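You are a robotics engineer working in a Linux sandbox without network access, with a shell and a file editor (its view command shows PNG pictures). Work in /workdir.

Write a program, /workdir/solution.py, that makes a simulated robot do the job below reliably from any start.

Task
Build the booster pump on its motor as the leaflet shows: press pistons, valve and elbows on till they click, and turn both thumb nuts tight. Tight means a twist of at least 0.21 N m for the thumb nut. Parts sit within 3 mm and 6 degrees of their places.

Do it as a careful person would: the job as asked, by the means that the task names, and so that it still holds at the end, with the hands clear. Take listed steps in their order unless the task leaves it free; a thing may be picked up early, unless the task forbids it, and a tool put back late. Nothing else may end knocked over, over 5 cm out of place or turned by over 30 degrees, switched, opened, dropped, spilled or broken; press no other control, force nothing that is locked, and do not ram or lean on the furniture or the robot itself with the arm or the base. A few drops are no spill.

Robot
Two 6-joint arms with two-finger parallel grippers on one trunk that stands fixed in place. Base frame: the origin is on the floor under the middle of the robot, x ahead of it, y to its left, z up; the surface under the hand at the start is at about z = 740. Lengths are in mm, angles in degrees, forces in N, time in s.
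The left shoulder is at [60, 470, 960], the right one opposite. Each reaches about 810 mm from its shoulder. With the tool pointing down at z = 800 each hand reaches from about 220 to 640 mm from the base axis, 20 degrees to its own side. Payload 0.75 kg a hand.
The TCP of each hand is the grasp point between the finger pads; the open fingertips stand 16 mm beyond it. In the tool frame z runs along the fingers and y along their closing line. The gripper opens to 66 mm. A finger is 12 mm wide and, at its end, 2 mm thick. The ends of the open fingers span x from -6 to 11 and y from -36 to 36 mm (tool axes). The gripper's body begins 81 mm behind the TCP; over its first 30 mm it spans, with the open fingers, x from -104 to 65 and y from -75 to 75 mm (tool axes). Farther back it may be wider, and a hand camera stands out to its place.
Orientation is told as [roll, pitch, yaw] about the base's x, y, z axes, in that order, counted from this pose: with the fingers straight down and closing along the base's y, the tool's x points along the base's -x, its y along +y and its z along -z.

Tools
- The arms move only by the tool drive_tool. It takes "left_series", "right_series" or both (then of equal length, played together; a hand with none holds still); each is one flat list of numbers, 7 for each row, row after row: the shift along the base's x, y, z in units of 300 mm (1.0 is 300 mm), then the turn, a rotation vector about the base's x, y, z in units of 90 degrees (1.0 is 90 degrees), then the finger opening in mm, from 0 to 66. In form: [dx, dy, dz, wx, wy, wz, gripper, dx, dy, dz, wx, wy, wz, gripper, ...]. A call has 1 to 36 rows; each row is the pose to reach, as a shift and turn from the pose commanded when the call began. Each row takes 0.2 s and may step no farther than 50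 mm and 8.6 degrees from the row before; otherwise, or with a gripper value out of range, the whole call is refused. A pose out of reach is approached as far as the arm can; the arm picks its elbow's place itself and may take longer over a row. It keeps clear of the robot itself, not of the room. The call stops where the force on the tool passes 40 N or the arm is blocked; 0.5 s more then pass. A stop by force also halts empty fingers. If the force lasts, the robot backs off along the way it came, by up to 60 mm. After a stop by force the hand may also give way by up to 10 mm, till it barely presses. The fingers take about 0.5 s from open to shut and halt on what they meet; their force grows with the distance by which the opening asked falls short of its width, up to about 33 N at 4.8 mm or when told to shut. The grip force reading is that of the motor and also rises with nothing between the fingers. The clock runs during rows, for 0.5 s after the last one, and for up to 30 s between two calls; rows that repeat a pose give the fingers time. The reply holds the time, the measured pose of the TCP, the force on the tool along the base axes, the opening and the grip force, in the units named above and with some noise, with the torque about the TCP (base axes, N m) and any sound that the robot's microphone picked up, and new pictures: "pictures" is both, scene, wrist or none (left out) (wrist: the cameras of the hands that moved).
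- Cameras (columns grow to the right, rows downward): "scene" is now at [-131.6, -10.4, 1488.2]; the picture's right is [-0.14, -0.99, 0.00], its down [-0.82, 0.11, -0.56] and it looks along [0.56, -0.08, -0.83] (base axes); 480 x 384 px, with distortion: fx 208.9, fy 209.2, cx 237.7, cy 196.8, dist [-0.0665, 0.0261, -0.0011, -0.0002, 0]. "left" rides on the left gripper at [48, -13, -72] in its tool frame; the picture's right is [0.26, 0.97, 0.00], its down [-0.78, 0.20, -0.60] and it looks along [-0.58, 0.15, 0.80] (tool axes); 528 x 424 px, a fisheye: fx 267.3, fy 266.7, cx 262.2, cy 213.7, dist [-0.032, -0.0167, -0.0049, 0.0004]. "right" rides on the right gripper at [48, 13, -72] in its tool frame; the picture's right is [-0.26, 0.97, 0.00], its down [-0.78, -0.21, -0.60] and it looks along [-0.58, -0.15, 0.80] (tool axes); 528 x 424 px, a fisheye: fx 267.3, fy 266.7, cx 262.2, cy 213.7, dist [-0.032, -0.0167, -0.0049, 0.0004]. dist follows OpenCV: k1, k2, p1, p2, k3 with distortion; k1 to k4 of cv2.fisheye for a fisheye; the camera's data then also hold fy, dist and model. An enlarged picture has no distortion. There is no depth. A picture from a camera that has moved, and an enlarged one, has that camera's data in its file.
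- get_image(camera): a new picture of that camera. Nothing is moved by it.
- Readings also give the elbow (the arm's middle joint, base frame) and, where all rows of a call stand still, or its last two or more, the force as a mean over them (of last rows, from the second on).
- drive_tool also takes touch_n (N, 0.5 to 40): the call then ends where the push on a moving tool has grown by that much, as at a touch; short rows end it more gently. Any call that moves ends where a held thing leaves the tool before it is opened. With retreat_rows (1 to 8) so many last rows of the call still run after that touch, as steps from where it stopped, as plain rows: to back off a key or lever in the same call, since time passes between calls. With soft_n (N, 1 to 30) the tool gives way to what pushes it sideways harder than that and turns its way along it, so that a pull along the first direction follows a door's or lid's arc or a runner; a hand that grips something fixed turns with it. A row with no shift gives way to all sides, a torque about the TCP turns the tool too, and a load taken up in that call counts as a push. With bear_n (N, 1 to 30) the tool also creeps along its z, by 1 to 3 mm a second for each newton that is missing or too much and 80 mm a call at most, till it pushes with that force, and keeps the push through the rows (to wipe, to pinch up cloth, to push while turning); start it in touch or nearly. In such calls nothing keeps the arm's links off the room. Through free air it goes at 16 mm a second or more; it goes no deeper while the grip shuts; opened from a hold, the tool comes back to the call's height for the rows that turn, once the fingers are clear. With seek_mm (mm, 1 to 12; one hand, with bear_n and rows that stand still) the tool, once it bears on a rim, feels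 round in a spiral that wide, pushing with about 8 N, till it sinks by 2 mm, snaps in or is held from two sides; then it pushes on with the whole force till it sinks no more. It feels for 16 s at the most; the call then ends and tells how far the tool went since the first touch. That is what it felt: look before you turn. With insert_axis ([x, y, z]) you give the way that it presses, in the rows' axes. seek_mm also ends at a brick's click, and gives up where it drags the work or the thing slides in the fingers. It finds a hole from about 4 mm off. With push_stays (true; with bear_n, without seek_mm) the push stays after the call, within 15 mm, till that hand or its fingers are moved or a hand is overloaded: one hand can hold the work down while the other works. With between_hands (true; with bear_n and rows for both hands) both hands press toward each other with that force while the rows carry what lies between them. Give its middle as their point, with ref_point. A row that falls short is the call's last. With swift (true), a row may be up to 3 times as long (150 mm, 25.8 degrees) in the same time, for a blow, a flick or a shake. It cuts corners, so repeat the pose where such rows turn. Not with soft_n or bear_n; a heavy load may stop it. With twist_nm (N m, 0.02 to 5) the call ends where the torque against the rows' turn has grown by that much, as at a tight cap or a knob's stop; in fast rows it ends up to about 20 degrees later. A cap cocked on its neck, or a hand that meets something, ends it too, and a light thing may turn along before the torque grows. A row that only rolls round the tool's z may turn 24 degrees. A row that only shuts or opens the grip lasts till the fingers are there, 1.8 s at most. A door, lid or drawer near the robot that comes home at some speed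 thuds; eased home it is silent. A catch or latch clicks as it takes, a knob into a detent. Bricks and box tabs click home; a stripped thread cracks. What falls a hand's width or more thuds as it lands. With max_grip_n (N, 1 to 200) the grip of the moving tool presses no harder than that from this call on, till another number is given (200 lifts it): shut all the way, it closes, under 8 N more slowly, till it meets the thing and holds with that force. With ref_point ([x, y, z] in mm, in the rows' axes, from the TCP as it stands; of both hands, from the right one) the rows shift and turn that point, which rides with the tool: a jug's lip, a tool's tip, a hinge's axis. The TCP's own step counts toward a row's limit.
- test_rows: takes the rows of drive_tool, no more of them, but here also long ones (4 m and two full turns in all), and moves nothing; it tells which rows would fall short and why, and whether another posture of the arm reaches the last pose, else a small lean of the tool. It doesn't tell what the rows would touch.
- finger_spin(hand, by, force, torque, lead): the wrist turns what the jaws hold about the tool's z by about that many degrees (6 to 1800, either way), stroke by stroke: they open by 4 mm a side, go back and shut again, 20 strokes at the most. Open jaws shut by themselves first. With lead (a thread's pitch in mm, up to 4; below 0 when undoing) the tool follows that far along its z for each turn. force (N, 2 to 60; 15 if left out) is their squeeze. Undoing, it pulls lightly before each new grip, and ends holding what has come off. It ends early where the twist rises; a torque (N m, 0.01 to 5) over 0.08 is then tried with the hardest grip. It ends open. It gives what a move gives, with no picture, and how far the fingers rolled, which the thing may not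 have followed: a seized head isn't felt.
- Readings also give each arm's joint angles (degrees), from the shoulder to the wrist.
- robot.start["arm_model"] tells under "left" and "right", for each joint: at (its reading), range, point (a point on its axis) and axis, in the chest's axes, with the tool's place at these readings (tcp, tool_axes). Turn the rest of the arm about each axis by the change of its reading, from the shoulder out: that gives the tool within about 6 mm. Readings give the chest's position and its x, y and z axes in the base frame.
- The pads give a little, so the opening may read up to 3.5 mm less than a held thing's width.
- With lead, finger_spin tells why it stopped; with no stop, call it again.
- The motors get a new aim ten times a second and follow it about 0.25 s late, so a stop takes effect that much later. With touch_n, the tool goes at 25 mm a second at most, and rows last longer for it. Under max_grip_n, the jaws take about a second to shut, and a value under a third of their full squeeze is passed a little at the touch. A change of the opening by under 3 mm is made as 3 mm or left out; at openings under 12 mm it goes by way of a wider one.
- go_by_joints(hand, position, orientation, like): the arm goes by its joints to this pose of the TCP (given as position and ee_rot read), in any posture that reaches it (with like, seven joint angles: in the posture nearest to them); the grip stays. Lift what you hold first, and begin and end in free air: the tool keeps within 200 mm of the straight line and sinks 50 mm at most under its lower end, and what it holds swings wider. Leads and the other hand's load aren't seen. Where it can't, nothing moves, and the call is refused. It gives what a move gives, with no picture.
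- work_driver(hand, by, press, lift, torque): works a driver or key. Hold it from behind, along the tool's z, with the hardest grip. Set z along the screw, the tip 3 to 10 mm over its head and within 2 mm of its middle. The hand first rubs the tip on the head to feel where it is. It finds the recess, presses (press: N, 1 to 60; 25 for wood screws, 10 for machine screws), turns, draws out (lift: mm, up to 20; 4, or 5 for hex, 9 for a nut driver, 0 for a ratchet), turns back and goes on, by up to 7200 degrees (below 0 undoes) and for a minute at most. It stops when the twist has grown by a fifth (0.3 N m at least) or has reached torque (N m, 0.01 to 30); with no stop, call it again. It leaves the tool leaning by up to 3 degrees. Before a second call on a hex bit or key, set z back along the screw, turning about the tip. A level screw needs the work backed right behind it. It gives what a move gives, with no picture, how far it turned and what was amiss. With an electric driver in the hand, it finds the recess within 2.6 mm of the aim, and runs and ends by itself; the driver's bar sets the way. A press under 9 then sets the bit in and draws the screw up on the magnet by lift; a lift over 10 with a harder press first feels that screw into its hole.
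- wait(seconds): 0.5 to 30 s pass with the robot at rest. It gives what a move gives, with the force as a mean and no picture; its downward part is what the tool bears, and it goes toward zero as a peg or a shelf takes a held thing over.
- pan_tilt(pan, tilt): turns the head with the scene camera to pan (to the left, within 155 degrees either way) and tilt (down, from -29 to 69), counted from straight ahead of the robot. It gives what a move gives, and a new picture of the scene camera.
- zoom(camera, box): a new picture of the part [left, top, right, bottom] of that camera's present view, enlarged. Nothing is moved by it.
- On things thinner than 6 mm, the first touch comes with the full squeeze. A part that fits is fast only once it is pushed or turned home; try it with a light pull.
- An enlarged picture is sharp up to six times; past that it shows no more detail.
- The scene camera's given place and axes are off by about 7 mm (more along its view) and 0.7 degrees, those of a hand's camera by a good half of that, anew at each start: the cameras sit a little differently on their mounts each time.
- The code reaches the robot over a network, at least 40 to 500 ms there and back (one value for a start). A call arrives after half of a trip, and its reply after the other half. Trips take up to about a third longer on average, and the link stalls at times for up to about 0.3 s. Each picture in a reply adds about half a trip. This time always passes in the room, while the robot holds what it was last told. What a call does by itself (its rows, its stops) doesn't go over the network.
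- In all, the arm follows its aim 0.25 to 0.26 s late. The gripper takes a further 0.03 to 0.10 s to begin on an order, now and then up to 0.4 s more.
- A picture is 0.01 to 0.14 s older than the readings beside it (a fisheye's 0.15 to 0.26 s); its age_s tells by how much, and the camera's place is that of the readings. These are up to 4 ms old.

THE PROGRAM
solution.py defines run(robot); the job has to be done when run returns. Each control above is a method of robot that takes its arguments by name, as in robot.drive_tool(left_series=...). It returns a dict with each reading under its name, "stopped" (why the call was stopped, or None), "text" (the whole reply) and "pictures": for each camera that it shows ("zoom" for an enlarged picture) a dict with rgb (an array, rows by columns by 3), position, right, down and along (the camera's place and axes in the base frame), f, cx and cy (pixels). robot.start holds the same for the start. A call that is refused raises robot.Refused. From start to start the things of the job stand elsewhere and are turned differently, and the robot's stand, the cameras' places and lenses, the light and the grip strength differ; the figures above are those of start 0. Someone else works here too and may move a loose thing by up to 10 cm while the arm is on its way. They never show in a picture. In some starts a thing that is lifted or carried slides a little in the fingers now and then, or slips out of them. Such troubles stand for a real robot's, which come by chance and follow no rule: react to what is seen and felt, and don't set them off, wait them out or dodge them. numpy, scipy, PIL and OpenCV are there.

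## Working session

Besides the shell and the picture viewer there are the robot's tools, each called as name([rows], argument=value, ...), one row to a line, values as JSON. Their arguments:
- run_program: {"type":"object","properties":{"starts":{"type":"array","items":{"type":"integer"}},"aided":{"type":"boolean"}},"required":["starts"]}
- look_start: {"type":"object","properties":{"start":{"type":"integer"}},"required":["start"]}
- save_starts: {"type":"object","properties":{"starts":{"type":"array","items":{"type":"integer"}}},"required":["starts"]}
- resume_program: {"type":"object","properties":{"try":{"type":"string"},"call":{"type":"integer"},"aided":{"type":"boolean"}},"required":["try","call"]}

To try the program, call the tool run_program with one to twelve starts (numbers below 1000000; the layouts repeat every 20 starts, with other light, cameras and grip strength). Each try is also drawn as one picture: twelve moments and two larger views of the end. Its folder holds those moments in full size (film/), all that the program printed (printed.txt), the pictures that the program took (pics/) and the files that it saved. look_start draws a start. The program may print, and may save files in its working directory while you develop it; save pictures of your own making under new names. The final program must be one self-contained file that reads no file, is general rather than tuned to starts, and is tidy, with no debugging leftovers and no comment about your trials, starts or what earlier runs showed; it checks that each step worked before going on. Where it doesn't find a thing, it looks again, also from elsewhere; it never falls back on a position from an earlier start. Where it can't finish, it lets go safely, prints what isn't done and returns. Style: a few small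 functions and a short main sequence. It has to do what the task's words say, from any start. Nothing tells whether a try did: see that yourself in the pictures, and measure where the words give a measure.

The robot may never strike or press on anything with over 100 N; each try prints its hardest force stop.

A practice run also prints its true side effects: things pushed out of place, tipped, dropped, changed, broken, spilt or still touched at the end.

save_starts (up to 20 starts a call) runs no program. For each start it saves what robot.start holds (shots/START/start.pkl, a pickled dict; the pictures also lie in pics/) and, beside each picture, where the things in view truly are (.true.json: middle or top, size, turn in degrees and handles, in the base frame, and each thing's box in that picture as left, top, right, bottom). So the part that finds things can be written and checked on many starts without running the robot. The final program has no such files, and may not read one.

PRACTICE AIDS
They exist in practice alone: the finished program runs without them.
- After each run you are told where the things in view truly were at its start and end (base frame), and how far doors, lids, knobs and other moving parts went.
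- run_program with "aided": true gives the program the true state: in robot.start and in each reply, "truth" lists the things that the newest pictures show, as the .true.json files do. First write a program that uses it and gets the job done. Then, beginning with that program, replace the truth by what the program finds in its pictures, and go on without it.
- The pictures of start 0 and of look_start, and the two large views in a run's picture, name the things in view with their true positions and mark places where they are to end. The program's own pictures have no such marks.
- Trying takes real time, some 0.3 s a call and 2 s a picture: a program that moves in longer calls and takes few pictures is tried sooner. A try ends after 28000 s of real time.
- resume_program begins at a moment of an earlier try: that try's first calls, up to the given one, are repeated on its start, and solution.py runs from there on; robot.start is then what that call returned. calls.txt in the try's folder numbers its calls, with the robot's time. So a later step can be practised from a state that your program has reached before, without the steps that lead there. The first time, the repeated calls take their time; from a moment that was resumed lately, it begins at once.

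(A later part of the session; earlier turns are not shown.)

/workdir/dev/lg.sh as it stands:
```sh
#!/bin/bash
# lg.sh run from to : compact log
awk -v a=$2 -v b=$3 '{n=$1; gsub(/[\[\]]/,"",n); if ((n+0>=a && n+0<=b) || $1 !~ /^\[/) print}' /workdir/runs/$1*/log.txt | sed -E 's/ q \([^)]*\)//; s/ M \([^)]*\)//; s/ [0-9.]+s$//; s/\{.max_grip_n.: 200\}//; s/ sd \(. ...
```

```bash
cd /workdir; for s in 72 79 63 66; do grep "checkpoint" runs/040_start$s/log.txt | awk '{printf "%s:%s ", $4, $6} END{print ""}'; done; ls runs/040_start72/pics | wc -l; grep -c zoom runs/040_start72/calls.txt; dev/lg.sh 040_start72 1090 1183 150 | grep -vE "motor  |-- measure" | cut -c1-140
```

```text
0:150s 1:222s 2:364s 3:532s 4:616s 5:737s 6:839s 7:953s 8:1076s 9:1270s 10:1418s 11:1582s 12:1827s 13:3211s 14:4828s 15:4939s 16:5028s 
0:159s 1:227s 2:320s 3:540s 4:632s 5:726s 6:855s 7:969s 8:1090s 9:1292s 10:1422s 11:1619s 12:1837s 13:3391s 14:4368s 15:4498s 16:4629s 
0:145s 1:217s 2:281s 3:380s 4:455s 5:600s 6:706s 7:817s 8:930s 9:1041s 10:1165s 11:1239s 12:1405s 
0:150s 1:222s 2:323s 3:417s 4:492s 5:570s 6:676s 7:783s 8:902s 9:1020s 10:1119s 
508
251
[1090] R t1753 Fingers to (562.3 -54.5 945.1) err (0.5 -0.3 -7.5) rot (-0.5 0.2 0.2) F (-0.9 -1.0 -2.4) M -0.09 g 42.0 
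[1090] ==== checkpoint 14 real
[1090]       motor (520.7 -73.8 851.6 -0.1 -0.2 19.7)
[1090]       wobble plate (0.1 -0.5 4.1 0.0 0.0 0.2)
[1090]       piston (-10.4 -10.8 23.5 0.1 0.1 2.2)
[1090]       piston (-10.2 11.2 23.6 0.1 0.1 1.2)
[1090]       valve plate (1.0 -0.0 23.5 0.1 0.1 -0.0)
[1090]       drive housing (0.5 -0.5 0.3 0.1 0.1 0.1)
[1090]       head gasket (-0.3 -0.7 38.5 0.1 0.1 0.1)
[1090]       piston (11.5 -10.5 23.5 0.1 0.1 -0.4)
[1090]       thumb nut (-41.6 0.0 59.4 0.1 0.0 -54.0)
[1090]       outlet valve (0.9 -0.2 38.7 0.1 0.1 1.2)
[1090]       piston (11.5 11.3 23.6 0.1 0.1 -0.3)
[1090]       thumb nut (43.5 -1.1 58.9 0.0 0.0 -3.3)
[1090]       pump head (0.6 -0.2 40.9 -0.0 0.2 -0.5)
[1090]       diaphragm (0.3 0.6 20.2 0.1 0.1 -0.0)
[1090]       cam bearing (0.7 -0.1 0.3 -0.0 -0.0 -0.1)
[1090] ==== step 14 elbow t1753
[1090] plan right elbow 2.5 lean 20 heading 12
[1091] L t1758 Fingers to (395.5 46.1 1024.2) err (-3.5 -1.0 -8.0) rot (0.4 0.8 -0.2) F (-2.5 2.7 -1.6) M -0.01 g 66.0 
[1091] -- pick
[1092] R t1760 Fingers to (563.4 -54.3 948.0) err (0.3 1.0 1.0) rot (0.1 -0.2 0.0) F (-0.4 0.2 -0.9) M -0.08 g 42.0 
[1094] R t1768 Fingers to (528.0 -303.9 832.4) err (-0.4 2.5 13.6) rot (-1.7 0.3 0.9) F (2.8 1.1 0.3) M 0.01 g 29.0 
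[1095]   fit p1095 right elbow         ok  sh 0.90 me 0.89 n 238 d (0.7 -0.2 -1.1 0.1 0.2 0.4)
[1096] R t1771 Fingers to (528.5 -303.9 791.0) err (-2.2 -0.8 2.1) rot (-0.1 0.2 -0.1) F (0.8 0.2 1.1) M 0.0 g 29.0 
[1097]   fit p1097 right elbow         ok  sh 0.89 me 0.88 n 236 d (-0.2 -0.2 -1.0 0.0 0.2 0.0)
[1097]   fit p1097 right Fingers       ok  sh 0.97 me 0.96 n 144 d (0.0 -0.1 -0.0 -0.0 0.0 0.0)
[1098] R t1772 Fingers to (528.4 -304.0 784.8) err (-0.6 0.2 0.2) rot (0.4 -0.5 -0.3) F (1.1 0.3 1.5) M -0.04 g 29.0 
[1099] R t1774 Fingers to (528.4 -304.0 766.2) err (-2.8 -1.6 -0.8) rot (-0.2 0.3 -0.2) F (-2.5 -1.6 0.3) M -0.05 g 29.0 
[1100] R t1774 Fingers to (528.4 -304.0 765.2) err (0.6 -0.8 -0.9) rot (0.0 -0.4 0.2) F (-2.5 -1.4 0.7) M -0.06 g 29.0 
[1101] R t1776 tips (529.1 -304.6 764.4) F (-3.9 -1.8 1.6) M 0.03 g 18.2 
[1102] R t1778 elbow to (528.3 -303.0 788.6) err (-1.2 0.1 -8.8) rot (-0.2 0.9 0.0) F (-0.5 0.1 -2.4) M 0.07 g 18.2 
[1102] -- bring_over
[1103]   fit p1103 right elbow         ok  sh 0.68 me 0.67 n 172 d (0.2 -0.2 1.0 -1.3 3.5 -0.5)
[1104] R t1779 elbow to (526.7 -303.1 803.2) err (0.7 0.2 -0.5) rot (-0.0 -0.0 0.1) F (0.1 -0.5 -2.7) M 0.02 g 18.2 
[1105] R t1785 elbow to (526.8 -89.9 955.8) err (7.8 1.0 10.5) rot (2.0 -2.0 -0.8) F (-3.4 -1.7 -1.9) M -0.01 g 18.0 
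[1107] R t1787 elbow to (527.0 -89.8 955.8) err (-0.5 -1.1 1.9) rot (0.2 -0.4 0.1) F (-3.7 -3.7 -1.4) M 0.02 g 18.0 
[1107] -- line_up
[1108] R t1788 elbow to (527.0 -89.8 944.8) err (0.9 0.9 1.3) rot (0.1 -0.2 0.4) F (-0.3 -1.1 1.7) M 0.02 g 18.0 
[1110]   fit p1109 right elbow         ok  sh 0.63 me 0.57 n 170 d (-1.9 -0.4 -2.2 0.3 2.6 0.3)
[1110]   fit p1109 right pump head     ok  sh 0.81 me 0.79 n 249 d (-0.4 -1.0 -1.2 0.0 0.1 -0.1)
[1110]   fit p1110 left  elbow         ok  sh 0.59 me 0.54 n 156 d (-0.6 -0.8 -1.4 0.0 0.1 0.3)
[1110]   fit p1110 left  pump head     ok  sh 0.86 me 0.82 n 288 d (0.2 -0.4 0.7 0.0 -0.1 -0.2)
[1111] R t1790 elbow to (526.8 -90.5 936.8) err (-0.5 -0.4 -9.6) rot (-0.7 1.1 -0.2) F (5.7 5.4 0.4) M 0.0 g 18.0 
[1112] R t1791 elbow to (526.8 -90.5 936.8) err (0.5 -0.6 -4.8) rot (-0.5 0.5 -0.3) F (1.4 0.9 -1.4) M 0.02 g 18.0 
[1113] R t1792 elbow to (526.8 -90.5 936.8) err (-1.2 1.8 1.6) rot (0.1 0.2 0.0) F (1.8 1.7 -1.8) M -0.01 g 18.0 
[1115]   fit p1114 right elbow         ok  sh 0.63 me 0.62 n 170 d (0.1 0.2 0.1 0.1 0.1 -0.2)
[1115]   fit p1114 right pump head     ok  sh 0.79 me 0.77 n 243 d (-0.3 1.1 0.4 0.2 0.0 -0.1)
[1115]   fit p1115 left  elbow         ok  sh 0.52 me 0.51 n 159 d (0.5 0.5 -0.6 0.0 0.0 0.0)
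[1115]   fit p1115 left  pump head     ok  sh 0.86 me 0.85 n 289 d (-0.1 -0.3 0.3 0.0 -0.1 -0.1)
[1115] -- enter
[1116] R t1795 elbow to (526.7 -90.4 933.3) err (-0.0 0.6 5.2) rot (-0.2 0.0 -0.1) F (3.1 1.7 0.9) M -0.01 g 18.0 
[1117] R t1796 elbow to (526.7 -90.4 936.2) err (-0.2 -0.2 1.7) rot (-0.4 0.2 -0.2) F (0.5 0.0 -0.2) M 0.03 g 18.0 
[1118] R t1796 elbow to (526.7 -90.4 934.9) err (-0.3 -0.3 3.1) rot (-0.4 0.2 -0.2) F (-0.8 -0.7 0.5) M 0.0 g 18.0 
[1119] R t1797 elbow to (526.7 -90.4 935.4) err (0.5 0.4 2.9) rot (-0.3 -0.0 -0.1) F (0.8 0.4 0.3) M 0.01 g 18.0 
[1120] R t1798 elbow to (526.7 -90.4 935.5) err (0.2 0.1 1.7) rot (-0.4 -0.1 0.3) F (0.3 1.0 2.8) M -0.01 g 18.0 
[1121] R t1799 elbow to (526.7 -90.4 933.0) err (-0.8 -0.6 -1.8) rot (-0.9 0.5 0.3) F (0.7 0.4 1.8) M -0.03 g 18.0 
[1122] R t1800 elbow to (526.7 -90.4 930.9) err (-1.4 0.3 -1.6) rot (-0.6 0.7 -0.0) F (0.5 0.5 1.3) M 0.03 g 18.0 
[1123] R t1801 elbow to (526.7 -90.4 926.8) err (0.8 0.3 1.4) rot (-0.4 0.4 -0.0) F (-0.1 0.1 4.6) M 0.01 g 18.0 
[1124] R t1802 elbow to (526.7 -90.4 925.8) err (0.2 -0.6 -2.1) rot (-0.9 0.9 -0.3) F (-0.7 -0.5 0.5) M 0.04 g 18.0 
[1124] GUIDED True elbow (0.0 -0.6 -6.2 -0.6 1.2 -0.3)
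[1124] -- slide
[1125] R t1803 elbow to (526.7 -90.4 920.1) err (0.6 -0.2 -1.6) rot (0.0 0.1 -0.1) F (2.0 2.3 3.3) M -0.01 g 18.0 
[1126] R t1804 elbow to (526.7 -90.4 917.1) err (0.6 -0.1 0.9) rot (0.2 -0.1 0.0) F (-1.3 -0.4 7.8) M 0.0 g 18.0 
[1127] R t1804 elbow to (526.7 -90.4 914.1) err (0.7 -0.0 3.8) rot (0.2 -0.4 0.1) F (-2.6 -1.4 9.5) M -0.04 g 18.0 
[1127] -- press
[1128] R t1805 tips (527.8 -90.3 940.5) F (-0.4 0.6 9.2) M -0.01 g 18.0 
[1129] R t1806 tips (527.7 -90.3 940.4) F (0.8 1.7 8.8) M 0.03 g 18.0 
[1130] R t1807 tips (527.2 -90.5 940.1) F (-0.4 -0.9 13.1) M 0.01 g 18.0 
[1131] KEY heard snap
[1131] R t1808 tips (527.1 -90.8 939.0) F (-0.2 0.5 18.3) M -0.04 g 18.0 
[1132] R t1809 tips (527.0 -90.7 939.2) F (-2.6 -1.1 6.1) M -0.08 g 18.0 
[1132] -- let_go
[1133] R t1811 tips (526.5 -90.4 939.3) F (-1.8 -0.4 -0.9) M 0.01 g 23.0 
[1134] R t1812 Fingers to (526.5 -90.4 969.3) err (-0.8 -0.9 -9.2) rot (-0.7 0.8 -0.3) F (-1.1 -0.2 -2.2) M -0.03 g 23.0 
[1134] felt True
[1136]   fit p1135 right elbow         ok  sh 0.69 me 0.68 n 232 d (0.9 -0.3 -1.6 -0.0 0.4 3.5)
[1136]   fit p1135 right pump head     ok  sh 0.76 me 0.75 n 143 d (0.4 -0.2 0.1 0.0 -0.0 -0.0)
[1136]   fit p1136 left  elbow         ok  sh 0.64 me 0.64 n 240 d (-0.0 0.1 0.6 0.2 -0.2 0.2)
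[1136]   fit p1136 left  pump head     ok  sh 0.83 me 0.82 n 220 d (0.0 0.1 -0.2 0.1 -0.1 -0.1)
[1136] SEAT elbow (-0.1 -0.1 -0.2 0.1 0.3 3.6)
[1136] ==== checkpoint 15 real
[1136]       motor (520.9 -74.4 851.6 -0.1 -0.2 19.4)
[1136]       wobble plate (0.1 -0.5 4.1 0.0 0.0 0.2)
[1136]       piston (-10.4 -10.8 23.5 0.1 0.1 2.2)
[1136]       piston (-10.2 11.2 23.6 0.1 0.1 1.2)
[1136]       valve plate (1.0 -0.0 23.5 0.1 0.1 -0.0)
[1136]       drive housing (0.5 -0.5 0.3 0.1 0.1 0.1)
[1136]       head gasket (-0.3 -0.7 38.5 0.1 0.1 0.1)
[1136]       elbow (0.4 -17.3 64.8 0.0 0.2 3.2)
[1136]       piston (11.5 -10.5 23.5 0.1 0.1 -0.4)
[1136]       thumb nut (-41.7 0.1 59.4 0.1 0.0 -54.0)
[1136]       outlet valve (0.9 -0.2 38.7 0.1 0.1 1.2)
[1136]       piston (11.5 11.3 23.6 0.1 0.1 -0.3)
[1136]       thumb nut (43.5 -1.1 58.9 0.1 -0.0 -3.1)
[1136]       pump head (0.5 -0.3 40.9 0.0 0.2 -0.5)
[1136]       diaphragm (0.3 0.6 20.2 0.1 0.1 -0.0)
[1136]       cam bearing (0.7 -0.1 0.3 -0.0 -0.0 -0.1)
[1136] ==== step 15 elbow t1812
[1136] plan right elbow 3.0 lean 25 heading 0
[1136] -- pick
[1137] R t1815 Fingers to (525.8 -91.0 970.0) err (0.2 0.5 0.8) rot (0.1 -0.0 -0.0) F (-1.8 -0.8 -2.0) M -0.01 g 23.0 
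[1139] R t1822 Fingers to (554.3 -364.6 832.8) err (-3.8 1.4 7.0) rot (-0.3 1.5 0.2) F (1.1 -0.3 1.1) M 0.02 g 29.0 
[1140]   fit p1140 right elbow         ok  sh 0.92 me 0.90 n 239 d (-0.9 -0.5 -1.0 0.1 0.2 0.5)
[1141] R t1824 Fingers to (553.6 -364.8 791.5) err (-0.5 0.5 1.0) rot (-0.1 -0.0 0.0) F (1.2 0.9 0.5) M -0.08 g 29.0 
[1142]   fit p1142 right elbow         ok  sh 0.87 me 0.85 n 237 d (-0.6 -0.2 -1.1 0.0 0.2 -0.0)
[1142]   fit p1142 right Fingers       ok  sh 0.96 me 0.96 n 144 d (-0.0 -0.0 -0.0 -0.0 0.0 0.0)
[1143] R t1826 Fingers to (553.4 -364.9 785.3) err (-0.4 0.2 1.2) rot (-0.3 0.0 0.0) F (0.9 0.7 1.4) M -0.02 g 29.0 
[1144] R t1827 Fingers to (553.4 -364.9 766.7) err (-1.1 -1.8 -0.6) rot (0.2 0.1 -0.2) F (-0.8 -0.4 1.2) M -0.07 g 29.0 
[1145] R t1828 Fingers to (553.4 -364.9 765.7) err (-0.6 -1.3 -1.0) rot (0.5 -0.0 -0.2) F (-0.8 -0.7 0.9) M -0.01 g 29.0 
[1146] R t1829 Fingers to (553.4 -364.9 765.7) err (-1.2 0.2 -2.1) rot (0.9 0.1 -0.0) F (1.0 0.5 -0.3) M -0.01 g 29.0 
[1147] R t1830 Fingers to (553.4 -364.9 765.7) err (-0.1 -0.6 -1.5) rot (0.6 -0.1 0.0) F (0.4 -0.1 -0.9) M -0.04 g 29.0 
[1148] R t1831 tips (553.6 -365.5 764.5) F (1.3 0.3 -0.4) M -0.02 g 18.2 
[1149] R t1833 elbow to (553.5 -363.0 788.7) err (-0.8 1.0 -7.3) rot (-0.1 0.7 0.2) F (1.5 -0.4 -2.4) M 0.0 g 18.2 
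[1149] -- bring_over
[1150]   fit p1150 right elbow         ok  sh 0.84 me 0.84 n 173 d (0.2 -0.3 0.7 0.3 0.2 0.6)
[1151] R t1835 elbow to (552.5 -362.4 802.0) err (-0.1 -0.5 -0.4) rot (-0.1 -0.0 0.2) F (0.3 -0.5 -2.7) M 0.01 g 18.2 
[1153] R t1841 elbow to (515.8 -58.4 970.1) err (7.1 2.4 12.1) rot (1.9 -2.1 -0.6) F (-3.2 -3.4 -0.1) M 0.01 g 18.2 
[1155] R t1843 elbow to (515.8 -58.4 955.8) err (0.4 -1.0 0.6) rot (-0.0 -0.2 0.1) F (1.8 1.4 2.3) M -0.02 g 18.2 
[1155] -- line_up
[1156] R t1844 elbow to (515.8 -58.4 944.8) err (-0.3 0.4 -0.2) rot (0.2 0.1 0.1) F (1.0 0.8 2.0) M -0.03 g 18.2 
[1158]   fit p1157 right elbow         ok  sh 0.72 me 0.72 n 174 d (0.0 -0.0 -0.0 -0.1 -0.1 0.3)
[1158]   fit p1157 right pump head     ok  sh 0.83 me 0.83 n 189 d (0.3 0.2 -0.0 0.0 -0.0 0.0)
[1158]   fit p1158 left  elbow         ok  sh 0.92 me 0.91 n 154 d (0.1 -0.0 0.0 0.0 -0.1 -0.3)
[1158]   fit p1158 left  pump head     ok  sh 0.90 me 0.90 n 242 d (-0.2 0.0 -0.0 0.0 -0.0 -0.0)
[1159] R t1847 elbow to (515.9 -58.4 936.9) err (-0.5 -0.5 -2.3) rot (-0.1 0.1 -0.1) F (0.7 0.8 0.7) M -0.02 g 18.2 
[1161]   fit p1160 right elbow         ok  sh 0.76 me 0.76 n 173 d (-0.1 -0.0 0.0 -0.0 0.0 0.1)
[1161]   fit p1160 right pump head     ok  sh 0.79 me 0.77 n 159 d (0.5 -0.2 0.2 -0.0 0.0 -0.0)
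[1161]   fit p1161 left  elbow         ok  sh 0.88 me 0.88 n 147 d (0.1 -0.3 0.2 0.0 -0.0 -0.1)
[1161]   fit p1161 left  pump head     ok  sh 0.85 me 0.85 n 231 d (-0.1 0.2 -0.2 0.0 -0.0 0.0)
[1161] -- enter
[1162] R t1849 elbow to (515.9 -58.4 931.7) err (-0.5 -0.0 2.3) rot (-0.2 0.0 -0.2) F (-5.2 -5.0 -1.3) M 0.02 g 18.2 
[1163] R t1850 elbow to (515.9 -58.4 931.5) err (0.6 0.4 2.5) rot (-0.1 -0.0 -0.2) F (0.8 -0.1 0.9) M -0.04 g 18.2 
[1164] R t1851 elbow to (515.9 -58.4 931.9) err (-0.3 0.4 -2.8) rot (-0.3 0.1 0.2) F (-0.4 -0.5 -0.2) M 0.0 g 18.2 
[1165] R t1852 elbow to (515.9 -58.4 926.6) err (-0.5 0.2 2.2) rot (-0.4 0.2 0.2) F (0.0 0.1 0.6) M -0.01 g 18.2 
[1166] R t1853 elbow to (515.9 -58.4 926.3) err (-0.4 -0.2 -0.1) rot (-0.5 0.4 0.1) F (-2.2 -1.2 0.0) M -0.02 g 18.2 
[1166] GUIDED True elbow (-0.5 -0.1 -3.6 -0.4 0.5 0.1)
[1166] -- slide
[1167] R t1854 elbow to (515.9 -58.4 921.4) err (-0.1 0.3 -3.2) rot (-0.3 0.3 -0.2) F (3.7 4.0 3.4) M -0.06 g 18.2 
[1168] R t1855 elbow to (515.9 -58.4 918.4) err (0.0 0.3 -0.4) rot (-0.2 0.1 -0.1) F (4.0 4.8 5.8) M -0.05 g 18.2 
[1169] R t1856 elbow to (515.9 -58.4 915.4) err (0.2 0.4 2.3) rot (-0.1 -0.3 0.1) F (-1.5 0.6 10.0) M 0.03 g 18.2 
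[1169] -- press
[1170] R t1857 tips (518.0 -57.3 937.8) F (-1.9 -0.9 9.8) M -0.02 g 18.2 
[1171] R t1858 tips (517.9 -57.3 937.8) F (-3.8 -4.4 4.9) M 0.03 g 18.2 
[1172] R t1858 tips (517.6 -57.5 937.8) F (-0.5 -0.8 10.9) M 0.0 g 18.2 
[1173] R t1859 tips (517.2 -58.0 937.6) F (3.5 3.6 18.2) M -0.01 g 18.2 
[1174] KEY heard snap
[1174] R t1860 tips (517.5 -57.5 936.5) F (3.3 3.7 23.9) M -0.03 g 18.2 
[1175] R t1861 tips (517.3 -57.5 936.9) F (-0.3 -0.4 -1.6) M 0.01 g 18.2 
[1175] -- let_go
[1176] R t1862 tips (518.2 -58.0 937.2) F (0.4 0.6 0.6) M -0.02 g 23.2 
[1177] R t1864 Fingers to (518.2 -58.0 967.2) err (-0.6 0.0 -0.1) rot (-0.1 0.1 -0.0) F (-4.3 -5.0 -1.9) M 0.01 g 23.2 
[1177] felt True
[1179]   fit p1178 right elbow         ok  sh 0.88 me 0.88 n 232 d (0.1 0.3 -1.0 0.2 0.2 -0.1)
[1179]   fit p1178 right pump head     ok  sh 0.89 me 0.89 n 72 d (0.1 0.1 0.3 -0.0 0.0 -0.0)
[1179]   fit p1179 left  elbow         ok  sh 0.88 me 0.87 n 249 d (0.2 -0.0 0.0 0.1 -0.1 -0.0)
[1179]   fit p1179 left  pump head     ok  sh 0.87 me 0.86 n 142 d (-0.0 0.0 -0.0 0.0 -0.0 -0.0)
[1179] SEAT elbow (-0.1 0.1 -0.0 0.3 0.2 -0.1)
[1179] ==== checkpoint 16 real
[1179]       motor (521.0 -74.5 851.7 -0.1 -0.2 19.3)
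[1179]       wobble plate (0.1 -0.5 4.1 0.0 0.0 0.2)
[1179]       piston (-10.4 -10.8 23.5 0.1 0.1 2.2)
[1179]       piston (-10.2 11.2 23.6 0.1 0.1 1.2)
[1179]       valve plate (1.0 -0.0 23.5 0.1 0.1 -0.0)
[1179]       drive housing (0.5 -0.5 0.3 0.1 0.1 0.1)
[1179]       head gasket (-0.3 -0.7 38.5 0.1 0.1 0.1)
[1179]       elbow (0.4 -17.3 64.8 0.1 0.2 3.3)
[1179]       piston (11.5 -10.5 23.5 0.1 0.1 -0.4)
[1179]       thumb nut (-41.7 0.1 59.4 0.1 0.1 -54.0)
[1179]       elbow (0.7 16.8 64.9 0.1 0.2 -0.5)
[1179]       outlet valve (0.9 -0.2 38.7 0.1 0.1 1.2)
[1179]       piston (11.5 11.3 23.6 0.1 0.1 -0.3)
[1179]       thumb nut (43.5 -1.1 58.9 0.1 -0.0 -3.1)
[1179]       pump head (0.5 -0.3 40.9 0.0 0.2 -0.5)
[1179]       diaphragm (0.3 0.6 20.2 0.1 0.1 -0.0)
[1179]       cam bearing (0.7 -0.1 0.3 -0.0 -0.0 -0.1)
[1179] -- stand_back
[1179] -- let_go
[1180] R t1867 tips (517.2 -57.4 967.0) F (-1.3 -1.4 0.1) M -0.05 g 33.2 
[1181] R t1868 Fingers to (517.2 -57.4 997.0) err (1.1 0.3 1.5) rot (-0.1 -0.2 0.3) F (-5.3 -5.5 -2.3) M 0.01 g 33.2 
[1182] L t1873 Fingers to (380.0 470.0 990.0) err (1.4 2.1 5.5) rot (0.6 -0.7 0.1) F (2.7 -1.1 0.7) M 0.01 g 66.0 
[1183] R t1878 Fingers to (380.0 -470.0 990.0) err (-2.0 4.0 6.4) rot (0.6 -1.0 -0.2) F (3.2 1.1 1.7) M -0.01 g 66.0 
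```

```bash
cd /workdir; sed -n 1,150p src/e_vision.py; ls -d runs/007* | head -12; for d in runs/007*; do stat -c "%y %n" $d/printed.txt; done | cut -c12-19,36-
```

```text
# ---------------------------------------------------------------- pictures

def camera_pose(data):
    axes = np.array([data["right"], data["down"], data["along"]]).T
    return pose(Rotation.from_matrix(axes).as_matrix(), data["position"])


class Picture:
    """A picture without distortion, and how well shapes fit it. Poses are in the camera's frame."""
    WAYS = compass(22.5)[:8]

    def __init__(self, rgb, f, cx, cy):
        self.f, self.middle = f, np.array([cx, cy])
        self.image = cv2.GaussianBlur(rgb.astype(np.float32), (0, 0), .7)
        self.size = np.array(rgb.shape[1::-1])
        self.maps = {}

    def pixels(self, points):
        return points[..., :2] / points[..., 2:] * self.f + self.middle

    def sample(self, uv):
        uv = uv.astype(np.float32)
        return cv2.remap(self.image, uv[..., 0], uv[..., 1], cv2.INTER_CUBIC, borderMode=cv2.BORDER_REPLICATE)

    def in_view(self, points, T, solids, others, border=4):
        """Which points of a shape at T are in the picture and hidden neither by it nor by others."""
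        ahead, eye = moved(T, points), inv(T)[:3, 3]
        uv = self.pixels(ahead)
        seen = (ahead[:, 2] > 15) & ((uv > border) & (uv < self.size - 1 - border)).all(1)
        for solid in solids:
            seen[seen] = ~solid.hides(points[seen], eye, -.25)
        for place, shape, margin in others:
            back = inv(place)
            for solid in shape:
                seen[seen] = ~solid.hides(moved(back, ahead[seen]), back[:3, 3], margin)
        return seen

    def outline(self, solids, T, others=(), border=4):
        """The points and directions of the edges in view."""
        points, tangents = (np.vstack(each) for each in zip(*(s.edges(inv(T)[:3, 3]) for s in solids)))
        seen = self.in_view(points, T, solids, others, border)
        return points[seen], tangents[seen]

    def project(self, points, tangents, T):
        uv = self.pixels(moved(T, points))
        along = self.pixels(moved(T, points + .05 * tangents)) - uv
        return uv, along[:, ::-1] * [1, -1] / (norm(along, axis=1)[:, None] + 1e-12)

    def nearest_edges(self, uv, normals, reach):
        """How far along each normal an edge lies, and how strong it is."""
        steps = np.arange(-reach - 1.5, reach + 1.6, .5)
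        line, aside = uv[:, None] + steps[:, None] * normals[:, None], (normals[:, ::-1] * [1.2, -1.2])[:, None]
        left, middle, right = (self.sample(line + k * aside) for k in (-1, 0, 1))
        profile = (left + middle + right) / 3
        slope = norm(profile[:, 2:] - profile[:, :-2], axis=2)
        before, peak, after, steps = slope[:, :-2], slope[:, 1:-1], slope[:, 2:], steps[2:-2]
        is_edge = (peak >= before) & (peak > after) & (peak > 2.5) & (peak > .7 * norm(left - right, axis=2)[:, 2:-2])
        merit = is_edge * np.sqrt(peak) * np.exp(-1.5 * (steps / reach) ** 2)
        best = np.arange(len(uv)), merit.argmax(1)
        bulge = np.minimum(before - 2 * peak + after, -1e-6)[best]
        return steps[best[1]] + np.clip(.25 * (before - after)[best] / bulge, -.5, .5), (peak * is_edge)[best]

    def edge_maps(self, shrink):
        """For each of eight ways: how much the shrunk picture has an edge across it."""
        if shrink not in self.maps:
            image = cv2.GaussianBlur(self.image, (0, 0), .5 * shrink)[::shrink, ::shrink]
            gx, gy = cv2.Sobel(image, -1, 1, 0) / 8, cv2.Sobel(image, -1, 0, 1) / 8
            slopes = np.array([norm(gx * c + gy * s, axis=2) for c, s in self.WAYS], np.float32)
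            nearby = cv2.GaussianBlur(slopes.max(0), (0, 0), 2)
            clear = np.clip((slopes - np.roll(slopes, 4, 0)) / (nearby + 3), 0, 1)
            self.maps[shrink] = [np.pad(cv2.GaussianBlur(m, (0, 0), .8), 100, constant_values=.1) for m in clear]
        return self.maps[shrink]

    def colour_map(self, colour, shrink):
        if (colour, shrink) not in self.maps:
            self.maps[colour, shrink] = np.pad(likeness(self.image[::shrink, ::shrink], colour), 100)
        return self.maps[colour, shrink]

    def shifted(self, maps, uv, reach, shrink):
        """The mean of the maps, each at its pixel, for all shifts up to reach; gives the shifts too."""
        r = int(min(np.ceil(reach / shrink), 48))
        corners = np.clip((uv / shrink).round().astype(int), -50, self.size // shrink + 50) + 100 - r
        total = np.zeros((2 * r + 1, 2 * r + 1), np.float32)
        for values, (x, y) in zip(maps, corners.tolist()):
            total += values[y:y + 2 * r + 1, x:x + 2 * r + 1]
        return np.dstack(np.mgrid[-r:r + 1, -r:r + 1][::-1]) * shrink, total / len(uv)

    def shifted_edges(self, points, tangents, T, reach, shrink):
        uv, normals = self.project(points, tangents, T)
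        maps = self.edge_maps(shrink)
        return self.shifted([maps[way] for way in np.abs(normals @ self.WAYS.T).argmax(1)], uv, reach, shrink)

    def shifted_paint(self, paint, T, reach, shrink):
        return np.mean([self.shifted(itertools.repeat(self.colour_map(colour, shrink)), self.pixels(moved(T, points)),
                                     reach, shrink)[1] for colour, points in paint], 0)

    def slopes(self, points, T):
        """How the pixels of some points move with the pose."""
        return np.stack([self.pixels(moved(T @ twist(step), points)) - self.pixels(moved(T, points))
                         for step in np.eye(6) * 1e-3], -1) * 1e3

    def guesses(self, solids, T, cov, others):
        """The likeliest poses near T, from random ones each shifted over the picture."""
        points, tangents = self.outline(solids, T, others, border=-20)
        if len(points) < 12:
            return []
        points, tangents = (a[::1 + len(points) // 150] for a in (points, tangents))
        slopes = self.slopes(points, T)
        H = slopes.mean(0)
        scatter = H @ cov @ H.T + np.eye(2)
        gain = cov @ H.T @ inv(scatter)
        rest = cov - gain @ H @ cov
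        reach, warp = 3.5 * np.sqrt(np.trace(scatter)), np.sqrt(np.einsum("nij,jk,nik->", slopes, rest, slopes) / len(points))
        shrink = int(np.clip(max(reach / 48, warp / 4, self.f / T[2, 3] / 4) + .7, 1, 6))
        random, found = np.random.default_rng(0), []
        for i in range(int(np.clip(6 * (warp / shrink) ** 2, 1, 120))):
            step = random.multivariate_normal(np.zeros(6), rest, check_valid="ignore") * (i > 0)
            shifts, scores = self.shifted_edges(points, tangents, T @ twist(step), reach, shrink)
            scores -= .006 * ((shifts @ inv(scatter)) * shifts).sum(2)
            for _ in range(2):
                best = np.unravel_index(scores.argmax(), scores.shape)
                found.append((scores[best], T @ twist(step + gain @ shifts[best])))
                scores[norm(shifts - shifts[best], axis=2) < 3.5 * shrink] = -1
        found.sort(key=lambda each: -each[0])
        return [(guess, 3 * shrink) for score, guess in found[:6] if score > .7 * found[0][0]]

    def refine(self, solids, start, reach, T, cov, others=()):
        """Fits a shape's edges from a start; T and cov are what is known beforehand."""
        prior, pose_now = inv(cov + 1e-6 * np.eye(6)), start
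        close = max(1, .2 * self.f / T[2, 3])
        for turn, reach in enumerate(np.geomspace(max(reach, 2.5 * close), 2 * close, 6)):
            if turn % 3 == 0:
                points, tangents = self.outline(solids, pose_now, others)
            if len(points) < 12:
                return Fit(T, 0, 0, None, None)
            uv, normals = self.project(points, tangents, pose_now)
            offsets, strength = self.nearest_edges(uv, normals, reach)
            J, step = np.einsum("ni,nij->nj", normals, self.slopes(points, pose_now)), np.zeros(6)
            away = untwist(inv(T) @ pose_now)
            for _ in range(4):
                miss = offsets - J @ step
                weight = np.minimum(strength / 12, 1) / (1 + (miss / (.3 * reach)) ** 2) ** 2 / close ** 2
                step = solve(J.T * weight @ J + prior, J.T @ (weight * offsets) - prior @ away)
            pose_now = pose_now @ twist(step)
        share, information = np.mean((strength > 0) & (abs(miss) < close)), J.T * weight @ J
        surprise = (away + step) @ prior @ (away + step)
        pull = information @ away + J.T @ (weight * offsets)
        return Fit(pose_now, share, share - .004 * surprise, *self.temper(information, pull, points, pose_now))

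    def temper(self, information, pull, points, T):
runs/007_start1
runs/007_start12
runs/007_start17
runs/007_start19
runs/007_start2
runs/007_start5
runs/007_start7
runs/007_start9
00:55:36 runs/007_start1/printed.txt
00:55:49 runs/007_start12/printed.txt
00:55:48 runs/007_start17/printed.txt
00:55:36 runs/007_start19/printed.txt
00:55:36 runs/007_start2/printed.txt
00:55:48 runs/007_start5/printed.txt
00:55:49 runs/007_start7/printed.txt
00:55:36 runs/007_start9/printed.txt
```

```bash
cd /workdir; n=$(grep -n "step 10" runs/040_start66/log.txt | cut -d: -f1); tail -n +$n runs/040_start66/log.txt | cut -c1-150 | sed -E 's/ q \(.*//; s/ sd .*//' | grep -v "motor  " | head -70
```

```text
==> runs/040_start66/log.txt <==
[456] ==== step 10 head gasket t624
[456] plan left head gasket 8.0 lean 40 heading 14
[457] R t627 n3 Fingers to (518.1 -34.4 944.9) err (-0.2 -0.3 0.6) rot (0.1 -0.0 0.0) F (-5.5 -5.4 -2.4) M 0.02 g 16.6
[458] R t631 n18 Fingers to (377.6 -143.7 1023.3) err (3.1 3.0 5.6) rot (-0.0 -0.1 0.3) F (2.7 2.6 1.0) M -0.03 g 66.0
[458] -- pick
[459] L t635 n18 Fingers to (619.9 215.7 803.6) err (-3.8 -3.3 -1.8) rot (-0.0 -0.9 -1.4) F (-3.7 2.8 1.5) M 0.0 g 17.6
[460]   fit p460 left  head gasket   ok  sh 0.97 me 0.96 n 229 d (-0.6 0.6 0.6 0.0 -0.1 -0.2)
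[461] L t637 n4 Fingers to (619.2 216.1 769.3) err (1.3 0.1 -1.2) rot (-0.1 -0.2 0.1) F (-2.5 2.3 1.3) M 0.06 g 17.6
[462]   fit p462 left  head gasket   ok  sh 0.97 me 0.96 n 206 d (0.0 0.3 0.2 -0.1 -0.1 -0.1)
[462]   fit p462 left  Fingers       ok  sh 0.89 me 0.89 n 174 d (0.0 0.0 0.0 -0.0 -0.0 -0.0)
[463] L t639 n1 Fingers to (619.2 216.2 763.3) err (0.3 0.2 0.9) rot (-0.0 0.2 0.2) F (-1.8 1.3 1.0) M -0.03 g 17.6
[464] L t640 n2 Fingers to (619.2 216.2 753.8) err (0.2 0.1 0.8) rot (-0.2 -0.0 0.1) F (1.1 -0.4 2.1) M 0.13 g 17.6
[465] L t641 n1 Fingers to (619.2 216.2 752.8) err (-0.2 0.4 -0.3) rot (-0.1 -0.0 0.1) F (-0.5 0.5 1.3) M 0.06 g 17.6
[466] L t642 n2 tips (619.1 216.3 752.3) F (-1.8 1.3 3.8) M 0.09 g 4.1
[467] L t644 n5 head gasket to (608.5 239.0 797.2) err (-2.6 0.8 -9.4) rot (0.7 1.0 -0.1) F (4.3 -2.9 -3.3) M -0.07 g 4.1
[467] -- bring_over
[468]   fit p468 left  head gasket   ok  sh 0.98 me 0.97 n 123 d (0.0 0.0 -0.3 0.5 -0.4 -0.9)
[469] L t646 n3 head gasket to (606.2 240.3 802.0) err (-0.7 -0.8 -0.7) rot (-0.0 0.0 -0.3) F (3.8 -2.8 -2.5) M -0.09 g 4.1
[470] STOPPED stopped in row 8 (left hand): the held thing left the tool; the commanded pose is now the measured one
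[470] KEY heard thud
[470] TEXT heard: thud
[470] TEXT stopped in row 8 (left hand): the held thing left the tool; the commanded pose is now the measured one
[470] PRINT Trouble: the head gasket slipped out of the fingers.
[470] -- stand_back
[470] -- let_go
[471] L t649 n2 head gasket to (516.0 -36.4 950.6) err (83.1 179.1 -87.8) rot (0.5 0.2 31.4) F (-0.3 0.3 0.0) M 0.03 g 10.0
[472] L t650 n4 Fingers to (603.1 118.1 891.6) err (2.6 -1.9 2.7) rot (0.0 0.2 0.4) F (1.4 -1.3 -3.4) M -0.06 g 10.0
[473] L t655 n22 Fingers to (380.0 470.0 990.0) err (1.8 -2.7 14.4) rot (-0.8 -1.5 0.0) F (3.7 -0.5 0.2) M -0.01 g 66.0
[474] R t660 n18 Fingers to (380.0 -470.0 990.0) err (1.2 -0.9 0.2) rot (-0.4 -0.1 -0.3) F (3.3 -0.2 0.8) M -0.01 g 66.0
[474] -- find
[482]   fit p482 scene head gasket   ok  sh 0.57 me 0.56 n 229 d (16.9 4.2 -17.1 -1.5 1.5 -1.1)
[482] found scene head gasket (605 171 742) (169)
[482] plan left head gasket 7.2 lean 40 heading -166
[483] R t670 n17 Fingers to (377.5 -143.7 1023.2) err (-2.3 -3.2 -2.3) rot (-0.3 0.4 -0.1) F (-0.6 -1.6 0.0) M 0.01 g 66.0
[483] -- pick
[484] L t675 n22 Fingers to (610.3 146.8 838.3) err (-4.5 1.8 -6.5) rot (0.4 0.4 -1.0) F (-2.5 2.7 1.1) M 0.05 g 17.6
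[485] L t676 n4 Fingers to (610.3 146.8 796.5) err (0.1 0.7 0.9) rot (-0.0 -0.2 -0.0) F (-3.5 2.5 1.9) M 0.09 g 17.6
[486]   fit p486 left  head gasket   BAD sh 0.34 me 0.33 n 229 d (1.4 1.3 -1.0 -0.0 0.0 -2.1)
[487]   fit p487 left  head gasket   BAD sh 0.33 me 0.32 n 229 d (0.4 2.0 1.9 0.0 -0.1 -4.1)
[487] PRINT Trouble: the head gasket is not where it was.
[487] -- stand_back
[487] -- let_go
[488] L t678 n2 tips (611.5 146.3 797.3) F (-2.4 1.6 1.5) M 0.01 g 27.6
[489] L t680 n4 Fingers to (611.5 146.3 827.3) err (-1.5 0.3 -12.8) rot (0.8 1.0 0.1) F (0.2 -0.3 -3.4) M -0.07 g 27.6
[490] L t681 n3 Fingers to (610.0 146.7 838.6) err (0.6 -0.9 -1.9) rot (-0.0 0.0 -0.2) F (1.6 0.2 -2.8) M -0.05 g 27.6
[491] L t686 n22 Fingers to (380.0 470.0 990.0) err (1.9 -1.9 14.8) rot (-0.4 -1.6 0.4) F (3.1 -0.4 0.5) M -0.02 g 65.6
[492] R t690 n17 Fingers to (380.0 -470.0 990.0) err (3.3 -0.3 1.3) rot (0.0 -0.3 0.0) F (3.3 1.0 -0.2) M -0.01 g 66.0
[492] -- find
[510] R t704 n9 Fingers to (392.5 -336.8 996.0) err (-1.5 -1.8 -1.6) rot (-0.3 0.1 -0.3) F (-2.6 -0.6 -1.4) M -0.02 g 66.0
[520] R t712 n12 Fingers to (404.9 -136.6 996.0) err (-0.4 0.3 -2.2) rot (-0.1 0.4 -0.1) F (-2.0 -2.4 -0.5) M -0.05 g 66.0
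[530] R t722 n18 Fingers to (380.0 -470.0 990.0) err (2.3 1.4 3.5) rot (-0.2 -0.3 0.5) F (3.2 0.2 1.4) M -0.02 g 66.0
[531] L t724 n11 Fingers to (386.2 282.9 1002.6) err (0.1 3.6 -1.7) rot (0.1 0.5 0.4) F (-2.6 1.7 -2.6) M -0.03 g 65.6
[541] L t733 n12 Fingers to (402.8 78.6 1002.6) err (1.9 -2.3 -3.0) rot (0.4 0.0 -0.0) F (-2.9 5.1 -1.3) M -0.01 g 65.6
[550]   fit p550 left  head gasket   BAD sh 0.45 me 0.44 n 229 d (-3.0 -1.3 3.9 -2.5 -1.8 0.0)
[550] found left head gasket (606 171 748) (168)
[550] plan left head gasket 7.1 lean 40 heading -166
[551] R t742 n17 Fingers to (377.5 -143.8 1023.2) err (-1.1 -3.3 -2.6) rot (-0.2 0.3 0.0) F (-1.1 -2.2 -0.4) M 0.0 g 66.0
[551] -- pick
[552] L t746 n15 Fingers to (610.9 146.2 838.6) err (-7.6 -2.3 1.8) rot (-0.1 -0.1 -1.5) F (-0.2 0.3 2.0) M 0.09 g 17.9
[553] L t748 n4 Fingers to (610.9 146.2 801.7) err (-2.2 0.2 -3.5) rot (0.0 0.1 -0.2) F (-2.7 1.0 1.5) M 0.06 g 17.9
[554]   fit p554 left  head gasket   BAD sh 0.36 me 0.35 n 229 d (-3.3 1.8 3.9 -0.1 -0.0 0.9)
[555]   fit p555 left  head gasket   BAD sh 0.34 me 0.33 n 229 d (-2.4 2.2 3.2 -0.0 -0.0 0.5)
[555] PRINT Trouble: the head gasket is not where it was.
[555] -- stand_back
[555] -- let_go
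[556] L t750 n2 tips (609.7 145.7 798.5) F (-3.6 3.0 2.0) M -0.06 g 27.9
[557] L t751 n4 Fingers to (609.7 145.7 828.5) err (-2.2 1.8 -11.6) rot (0.6 1.0 -0.2) F (0.0 -0.4 -2.8) M -0.06 g 27.9
[558] L t753 n3 Fingers to (607.5 147.6 839.0) err (0.7 -0.8 -1.5) rot (-0.0 0.0 -0.1) F (1.2 -0.9 -2.5) M -0.11 g 27.9
[559] L t758 n22 Fingers to (380.0 470.0 990.0) err (2.3 -2.4 15.8) rot (-0.6 -1.1 0.2) F (3.0 -1.4 0.2) M 0.03 g 65.9tail: cannot open '916' for reading: No such file or directory
```

```bash
cd /workdir; n=$(grep -n "step 12" runs/040_start63/log.txt | cut -d: -f1); tail -n +$n runs/040_start63/log.txt | awk '/-- tighten/{p=1} p' | cut -c1-170 | sed -E 's/ sd .*//; s/\{.max_grip_n.: /{/' | awk '/PRINT/{c++} c<3' | tail -75
```

```text
[622] L t900 n8 tips (416.5 37.1 922.2) F (-3.9 5.1 -4.7) M 0.02 g 28.7 q (50 47 40 -3 95 97) 
[623] L t902 n8 tips (417.1 36.6 922.6) F (-3.7 3.4 -3.9) M 0.05 g 28.7 q (51 50 34 -2 99 38) 
[624] L t904 n8 tips (417.4 37.2 921.5) F (2.2 -2.0 -1.6) M 0.01 g 28.7 q (51 51 32 -3 100 -22) 
[625] L t907 n8 tips (418.6 36.9 917.9) F (0.7 -2.0 -3.0) M -0.03 g 26.7 q (52 50 36 -4 98 -81) 
[626] L t909 n8 tips (417.9 34.7 917.5) F (2.0 -2.7 -2.2) M 0.03 g 26.7 q (52 47 41 -5 94 -141) 
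[627] L t910 n2 tips (417.4 35.4 917.4) F (1.8 -3.8 0.1) M -0.04 g 41.6 q (52 47 41 -5 94 -142) {200}
[629] L t920 n41 tips (417.4 36.2 919.9) F (5.1 -6.8 1.9) M 0.03 g 41.6 q (51 46 42 -4 94 158) 
[630]   fit p630 left  thumb nut     ok  sh 0.93 me 0.92 n 131 d (-0.1 -0.0 0.6 0.1 0.0 -12.8)
[630]   fit p630 left  pump head     ok  sh 0.94 me 0.94 n 50 d (0.0 0.0 0.1 -0.0 -0.0 0.1)
[630] nut (-41.5 -0.2 61.9) (21.4) motor (456.6 28.1 851.4 -0.0 -0.2 -12.7)
[631] L t921 n1 Fingers to (416.0 36.8 917.2) err (-0.7 -0.1 -0.0) rot (-0.1 0.3 -0.0) F (2.2 -4.6 1.0) M 0.01 g 41.6 q (51 46 42 -4 94 158) 
[632] L t924 n2 tips (415.4 37.7 917.2) F (2.9 -3.3 0.8) M 0.04 g 28.4 q (51 46 43 -4 94 158) {6}
[633] L t926 n8 tips (417.8 38.6 921.0) F (-0.3 1.3 -4.6) M 0.03 g 28.7 q (50 47 40 -3 94 98) 
[634] L t928 n8 tips (415.1 37.4 922.2) F (-4.7 5.1 -1.5) M 0.02 g 27.7 q (51 49 35 -2 98 38) 
[635] L t931 n8 tips (417.0 38.5 922.2) F (-2.3 4.1 -4.7) M 0.03 g 26.7 q (51 51 32 -3 100 -22) 
[636] L t933 n8 tips (419.3 38.0 918.6) F (6.5 -9.2 3.9) M 0.03 g 26.7 q (52 49 36 -4 98 -81) 
[637] L t935 n8 tips (417.6 35.3 916.3) F (6.5 -10.3 2.5) M 0.02 g 26.7 q (52 47 41 -5 94 -141) 
[638] L t937 n2 tips (416.1 37.5 912.9) F (3.2 -5.0 1.0) M -0.01 g 41.6 q (52 47 42 -5 94 -141) {200}
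[640] L t946 n41 tips (417.1 38.2 917.6) F (5.2 -5.3 0.6) M -0.01 g 41.6 q (51 46 43 -4 94 158) 
[641]   fit p641 left  thumb nut     ok  sh 0.95 me 0.94 n 130 d (0.0 -0.0 0.1 0.1 -0.0 12.5)
[641]   fit p641 left  pump head     ok  sh 0.77 me 0.77 n 67 d (-0.1 0.0 0.2 -0.0 -0.0 0.0)
[641] nut (-41.5 -0.2 61.1) (8.2) motor (456.6 28.1 851.4 -0.0 -0.2 -12.7)
[642] L t948 n1 Fingers to (416.0 36.8 916.4) err (-0.6 0.0 1.5) rot (-0.1 -0.1 0.4) F (4.6 -4.7 0.5) M -0.01 g 41.6 q (51 46 43 -4 94 159) 
[643] L t950 n2 tips (415.7 37.0 916.7) F (6.1 -6.5 -1.0) M -0.04 g 28.4 q (51 46 43 -4 93 159) {6}
[644] L t952 n8 tips (416.6 37.2 918.1) F (-2.1 4.0 0.2) M 0.03 g 28.7 q (50 47 40 -3 94 98) 
[645] L t954 n8 tips (416.9 36.9 918.7) F (4.5 -4.9 4.1) M 0.01 g 28.4 q (50 50 35 -2 98 38) 
[646] L t957 n8 tips (417.4 37.5 920.1) F (-0.9 1.5 -1.0) M 0.0 g 28.7 q (51 51 32 -3 100 -22) 
[647] L t960 n8 tips (418.8 37.4 912.5) F (5.8 -6.4 -1.6) M 0.01 g 26.7 q (52 50 36 -4 98 -82) 
[648] L t962 n8 tips (418.3 34.8 912.1) F (7.5 -9.0 -2.6) M 0.0 g 26.7 q (52 48 41 -5 95 -141) 
[649] L t963 n2 tips (417.2 36.2 912.3) F (4.1 -4.3 0.0) M 0.01 g 41.6 q (52 48 41 -5 95 -142) {200}
[651] L t973 n41 tips (415.4 35.9 916.0) F (0.5 -0.6 -2.2) M 0.0 g 41.6 q (51 46 43 -4 93 158) 
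[652]   fit p652 left  thumb nut     ok  sh 0.92 me 0.90 n 132 d (-0.5 -0.7 0.2 0.1 -0.0 13.2)
[652]   fit p652 left  pump head     ok  sh 0.91 me 0.91 n 46 d (-0.0 -0.1 0.1 -0.0 0.0 -0.0)
[652] nut (-41.5 -0.2 60.5) (21.3) motor (456.4 28.0 851.4 -0.0 -0.2 -12.6)
[653] L t975 n2 tips (415.9 36.9 915.5) F (5.7 -6.8 -0.9) M -0.02 g 28.4 q (51 46 43 -4 93 158) {6}
[654] L t978 n8 tips (419.1 39.5 921.3) F (-3.0 3.8 -3.7) M 0.01 g 26.4 q (50 47 41 -3 94 98) 
[655] L t980 n8 tips (418.2 36.4 921.7) F (2.1 -2.8 0.8) M 0.03 g 26.7 q (50 50 35 -2 97 38) 
[656] L t983 n8 tips (417.7 35.6 921.2) F (2.5 -2.5 0.8) M 0.04 g 26.4 q (51 51 33 -3 99 -22) 
[657] L t985 n8 tips (417.0 35.6 919.3) F (3.9 -4.5 4.7) M 0.0 g 26.4 q (52 49 36 -4 98 -81) 
[658] L t988 n8 tips (416.1 35.7 916.3) F (4.2 -5.2 5.8) M 0.04 g 26.7 q (52 47 42 -5 94 -141) 
[659] L t989 n2 tips (416.4 36.7 914.4) F (0.1 0.3 -0.8) M 0.01 g 41.6 q (52 46 42 -5 94 -141) {200}
[661] L t999 n41 tips (416.7 37.8 915.6) F (5.6 -5.9 0.1) M -0.01 g 41.6 q (51 46 43 -4 93 158) 
[662]   fit p662 left  thumb nut     ok  sh 0.92 me 0.91 n 130 d (-0.6 -0.3 0.2 0.1 -0.0 -12.5)
[662]   fit p662 left  pump head     ok  sh 0.75 me 0.75 n 65 d (-0.0 -0.1 0.3 -0.0 -0.0 -0.0)
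[662] nut (-41.5 -0.2 59.7) (8.9) motor (456.2 27.8 851.4 -0.0 -0.2 -12.7)
[663] L t1000 n1 Fingers to (415.5 36.4 915.0) err (-0.2 -0.2 0.8) rot (0.1 -0.0 0.4) F (2.7 -1.7 -1.2) M -0.02 g 41.6 q (51 46 42 -4 94 159) 
[664] L t1002 n2 tips (416.0 36.5 916.0) F (0.4 1.4 -0.3) M 0.0 g 28.4 q (51 46 43 -4 93 159) {6}
[665] L t1005 n8 tips (416.4 37.2 918.0) F (-2.1 3.8 0.6) M 0.08 g 28.7 q (50 47 41 -3 94 98) 
[666] L t1007 n8 tips (417.0 36.8 918.5) F (-3.4 3.9 -2.3) M 0.07 g 28.7 q (50 50 35 -2 98 38) 
[667] L t1010 n8 tips (417.3 38.3 919.5) F (-3.7 5.8 -2.7) M -0.04 g 27.4 q (51 51 33 -2 100 -22) 
[668] L t1012 n8 tips (421.5 39.7 914.2) F (7.8 -7.3 2.7) M 0.13 g 28.4 q (51 50 36 -4 98 -81) 
[669] L t1015 n8 tips (418.3 31.5 914.3) F (11.0 -14.8 1.8) M 0.14 g 27.1 q (52 47 42 -4 93 -141) 
[670] L t1016 n2 tips (415.6 35.9 913.8) F (3.5 -4.4 1.3) M 0.0 g 42.2 q (52 47 42 -4 94 -142) {200}
[672] L t1026 n41 tips (396.8 27.0 917.8) F (-6.1 1.9 0.1) M -0.2 g 43.6 q (53 46 43 -3 94 156) 
[673]   fit p673 left  thumb nut     BAD sh 0.14 me 0.14 n 83 d (0.4 0.1 0.1 -0.0 -0.0 5.2)
[674]   fit p674 left  thumb nut     BAD sh 0.21 me 0.18 n 112 d (-2.5 -7.9 -0.7 -0.0 0.0 -8.2)
[674] PRINT Trouble: the thumb nut is not where it was.
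[674] -- stand_back
[674] -- let_go
[675] L t1028 n2 tips (399.8 28.1 918.0) F (-3.9 -1.5 -1.0) M -0.09 g 54.1 q (53 45 44 -3 94 157) {200}
[676] L t1029 n4 Fingers to (399.8 28.1 948.0) err (20.8 10.4 4.2) rot (-0.5 -1.7 3.4) F (-4.0 6.1 -2.1) M -0.02 g 53.5 q (51 46 35 -4 99 159) 
[678] L t1037 n33 Fingers to (380.0 470.0 990.0) err (-1.9 -5.7 4.5) rot (-2.2 1.4 0.1) F (2.7 -0.3 1.6) M -0.02 g 66.0 q (1 -12 113 -2 73 8) 
[678] -- tighten
[679] R t1044 n20 Fingers to (330.0 -103.9 1022.0) err (-2.1 -1.0 -5.7) rot (-0.6 0.6 0.2) F (-2.5 -1.5 -0.9) M 0.0 g 65.7 q (56 -5 109 -4 38 -1) 
[680]   fit p680 right motor         BAD sh 0.25 me 0.22 n 396 d (-5.6 -4.5 -0.8 -0.1 0.1 -1.2)
[681]   fit p681 right motor         BAD sh 0.20 me 0.19 n 308 d (6.5 7.0 0.3 0.0 -0.0 -2.5)
[682]   fit p682 right motor         BAD sh 0.26 me 0.22 n 624 d (-35.8 -27.1 -0.4 -0.1 -0.0 -7.5)
[682] PRINT Trouble: the motor is not where it was.
[682] -- stand_back
[683] R t1051 n19 Fingers to (380.0 -470.0 990.0) err (2.4 -0.6 4.1) rot (-0.4 -0.9 -0.4) F (3.3 0.2 0.9) M -0.03 g 65.7 q (2 -13 114 -2 67 -5) 
[683] -- tighten
[684] R t1057 n19 Fingers to (330.0 -103.9 1022.0) err (-1.1 -1.5 -5.6) rot (-0.7 0.7 0.2) F (-1.5 -2.3 -0.4) M -0.03 g 65.7 q (56 -5 109 -4 38 -2) 
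[685]   fit p685 right motor         BAD sh 0.29 me 0.24 n 629 d (-39.3 -29.4 0.2 0.0 -0.1 -13.9)
[686]   fit p686 right motor         BAD sh 0.25 me 0.21 n 626 d (-36.3 -30.4 0.1 -0.0 -0.1 -1.9)
[687]   fit p687 right motor         BAD sh 0.26 me 0.23 n 649 d (-48.2 -40.7 -0.2 0.0 0.1 -0.8)tail: cannot open '1179' for reading: No such file or directory
```

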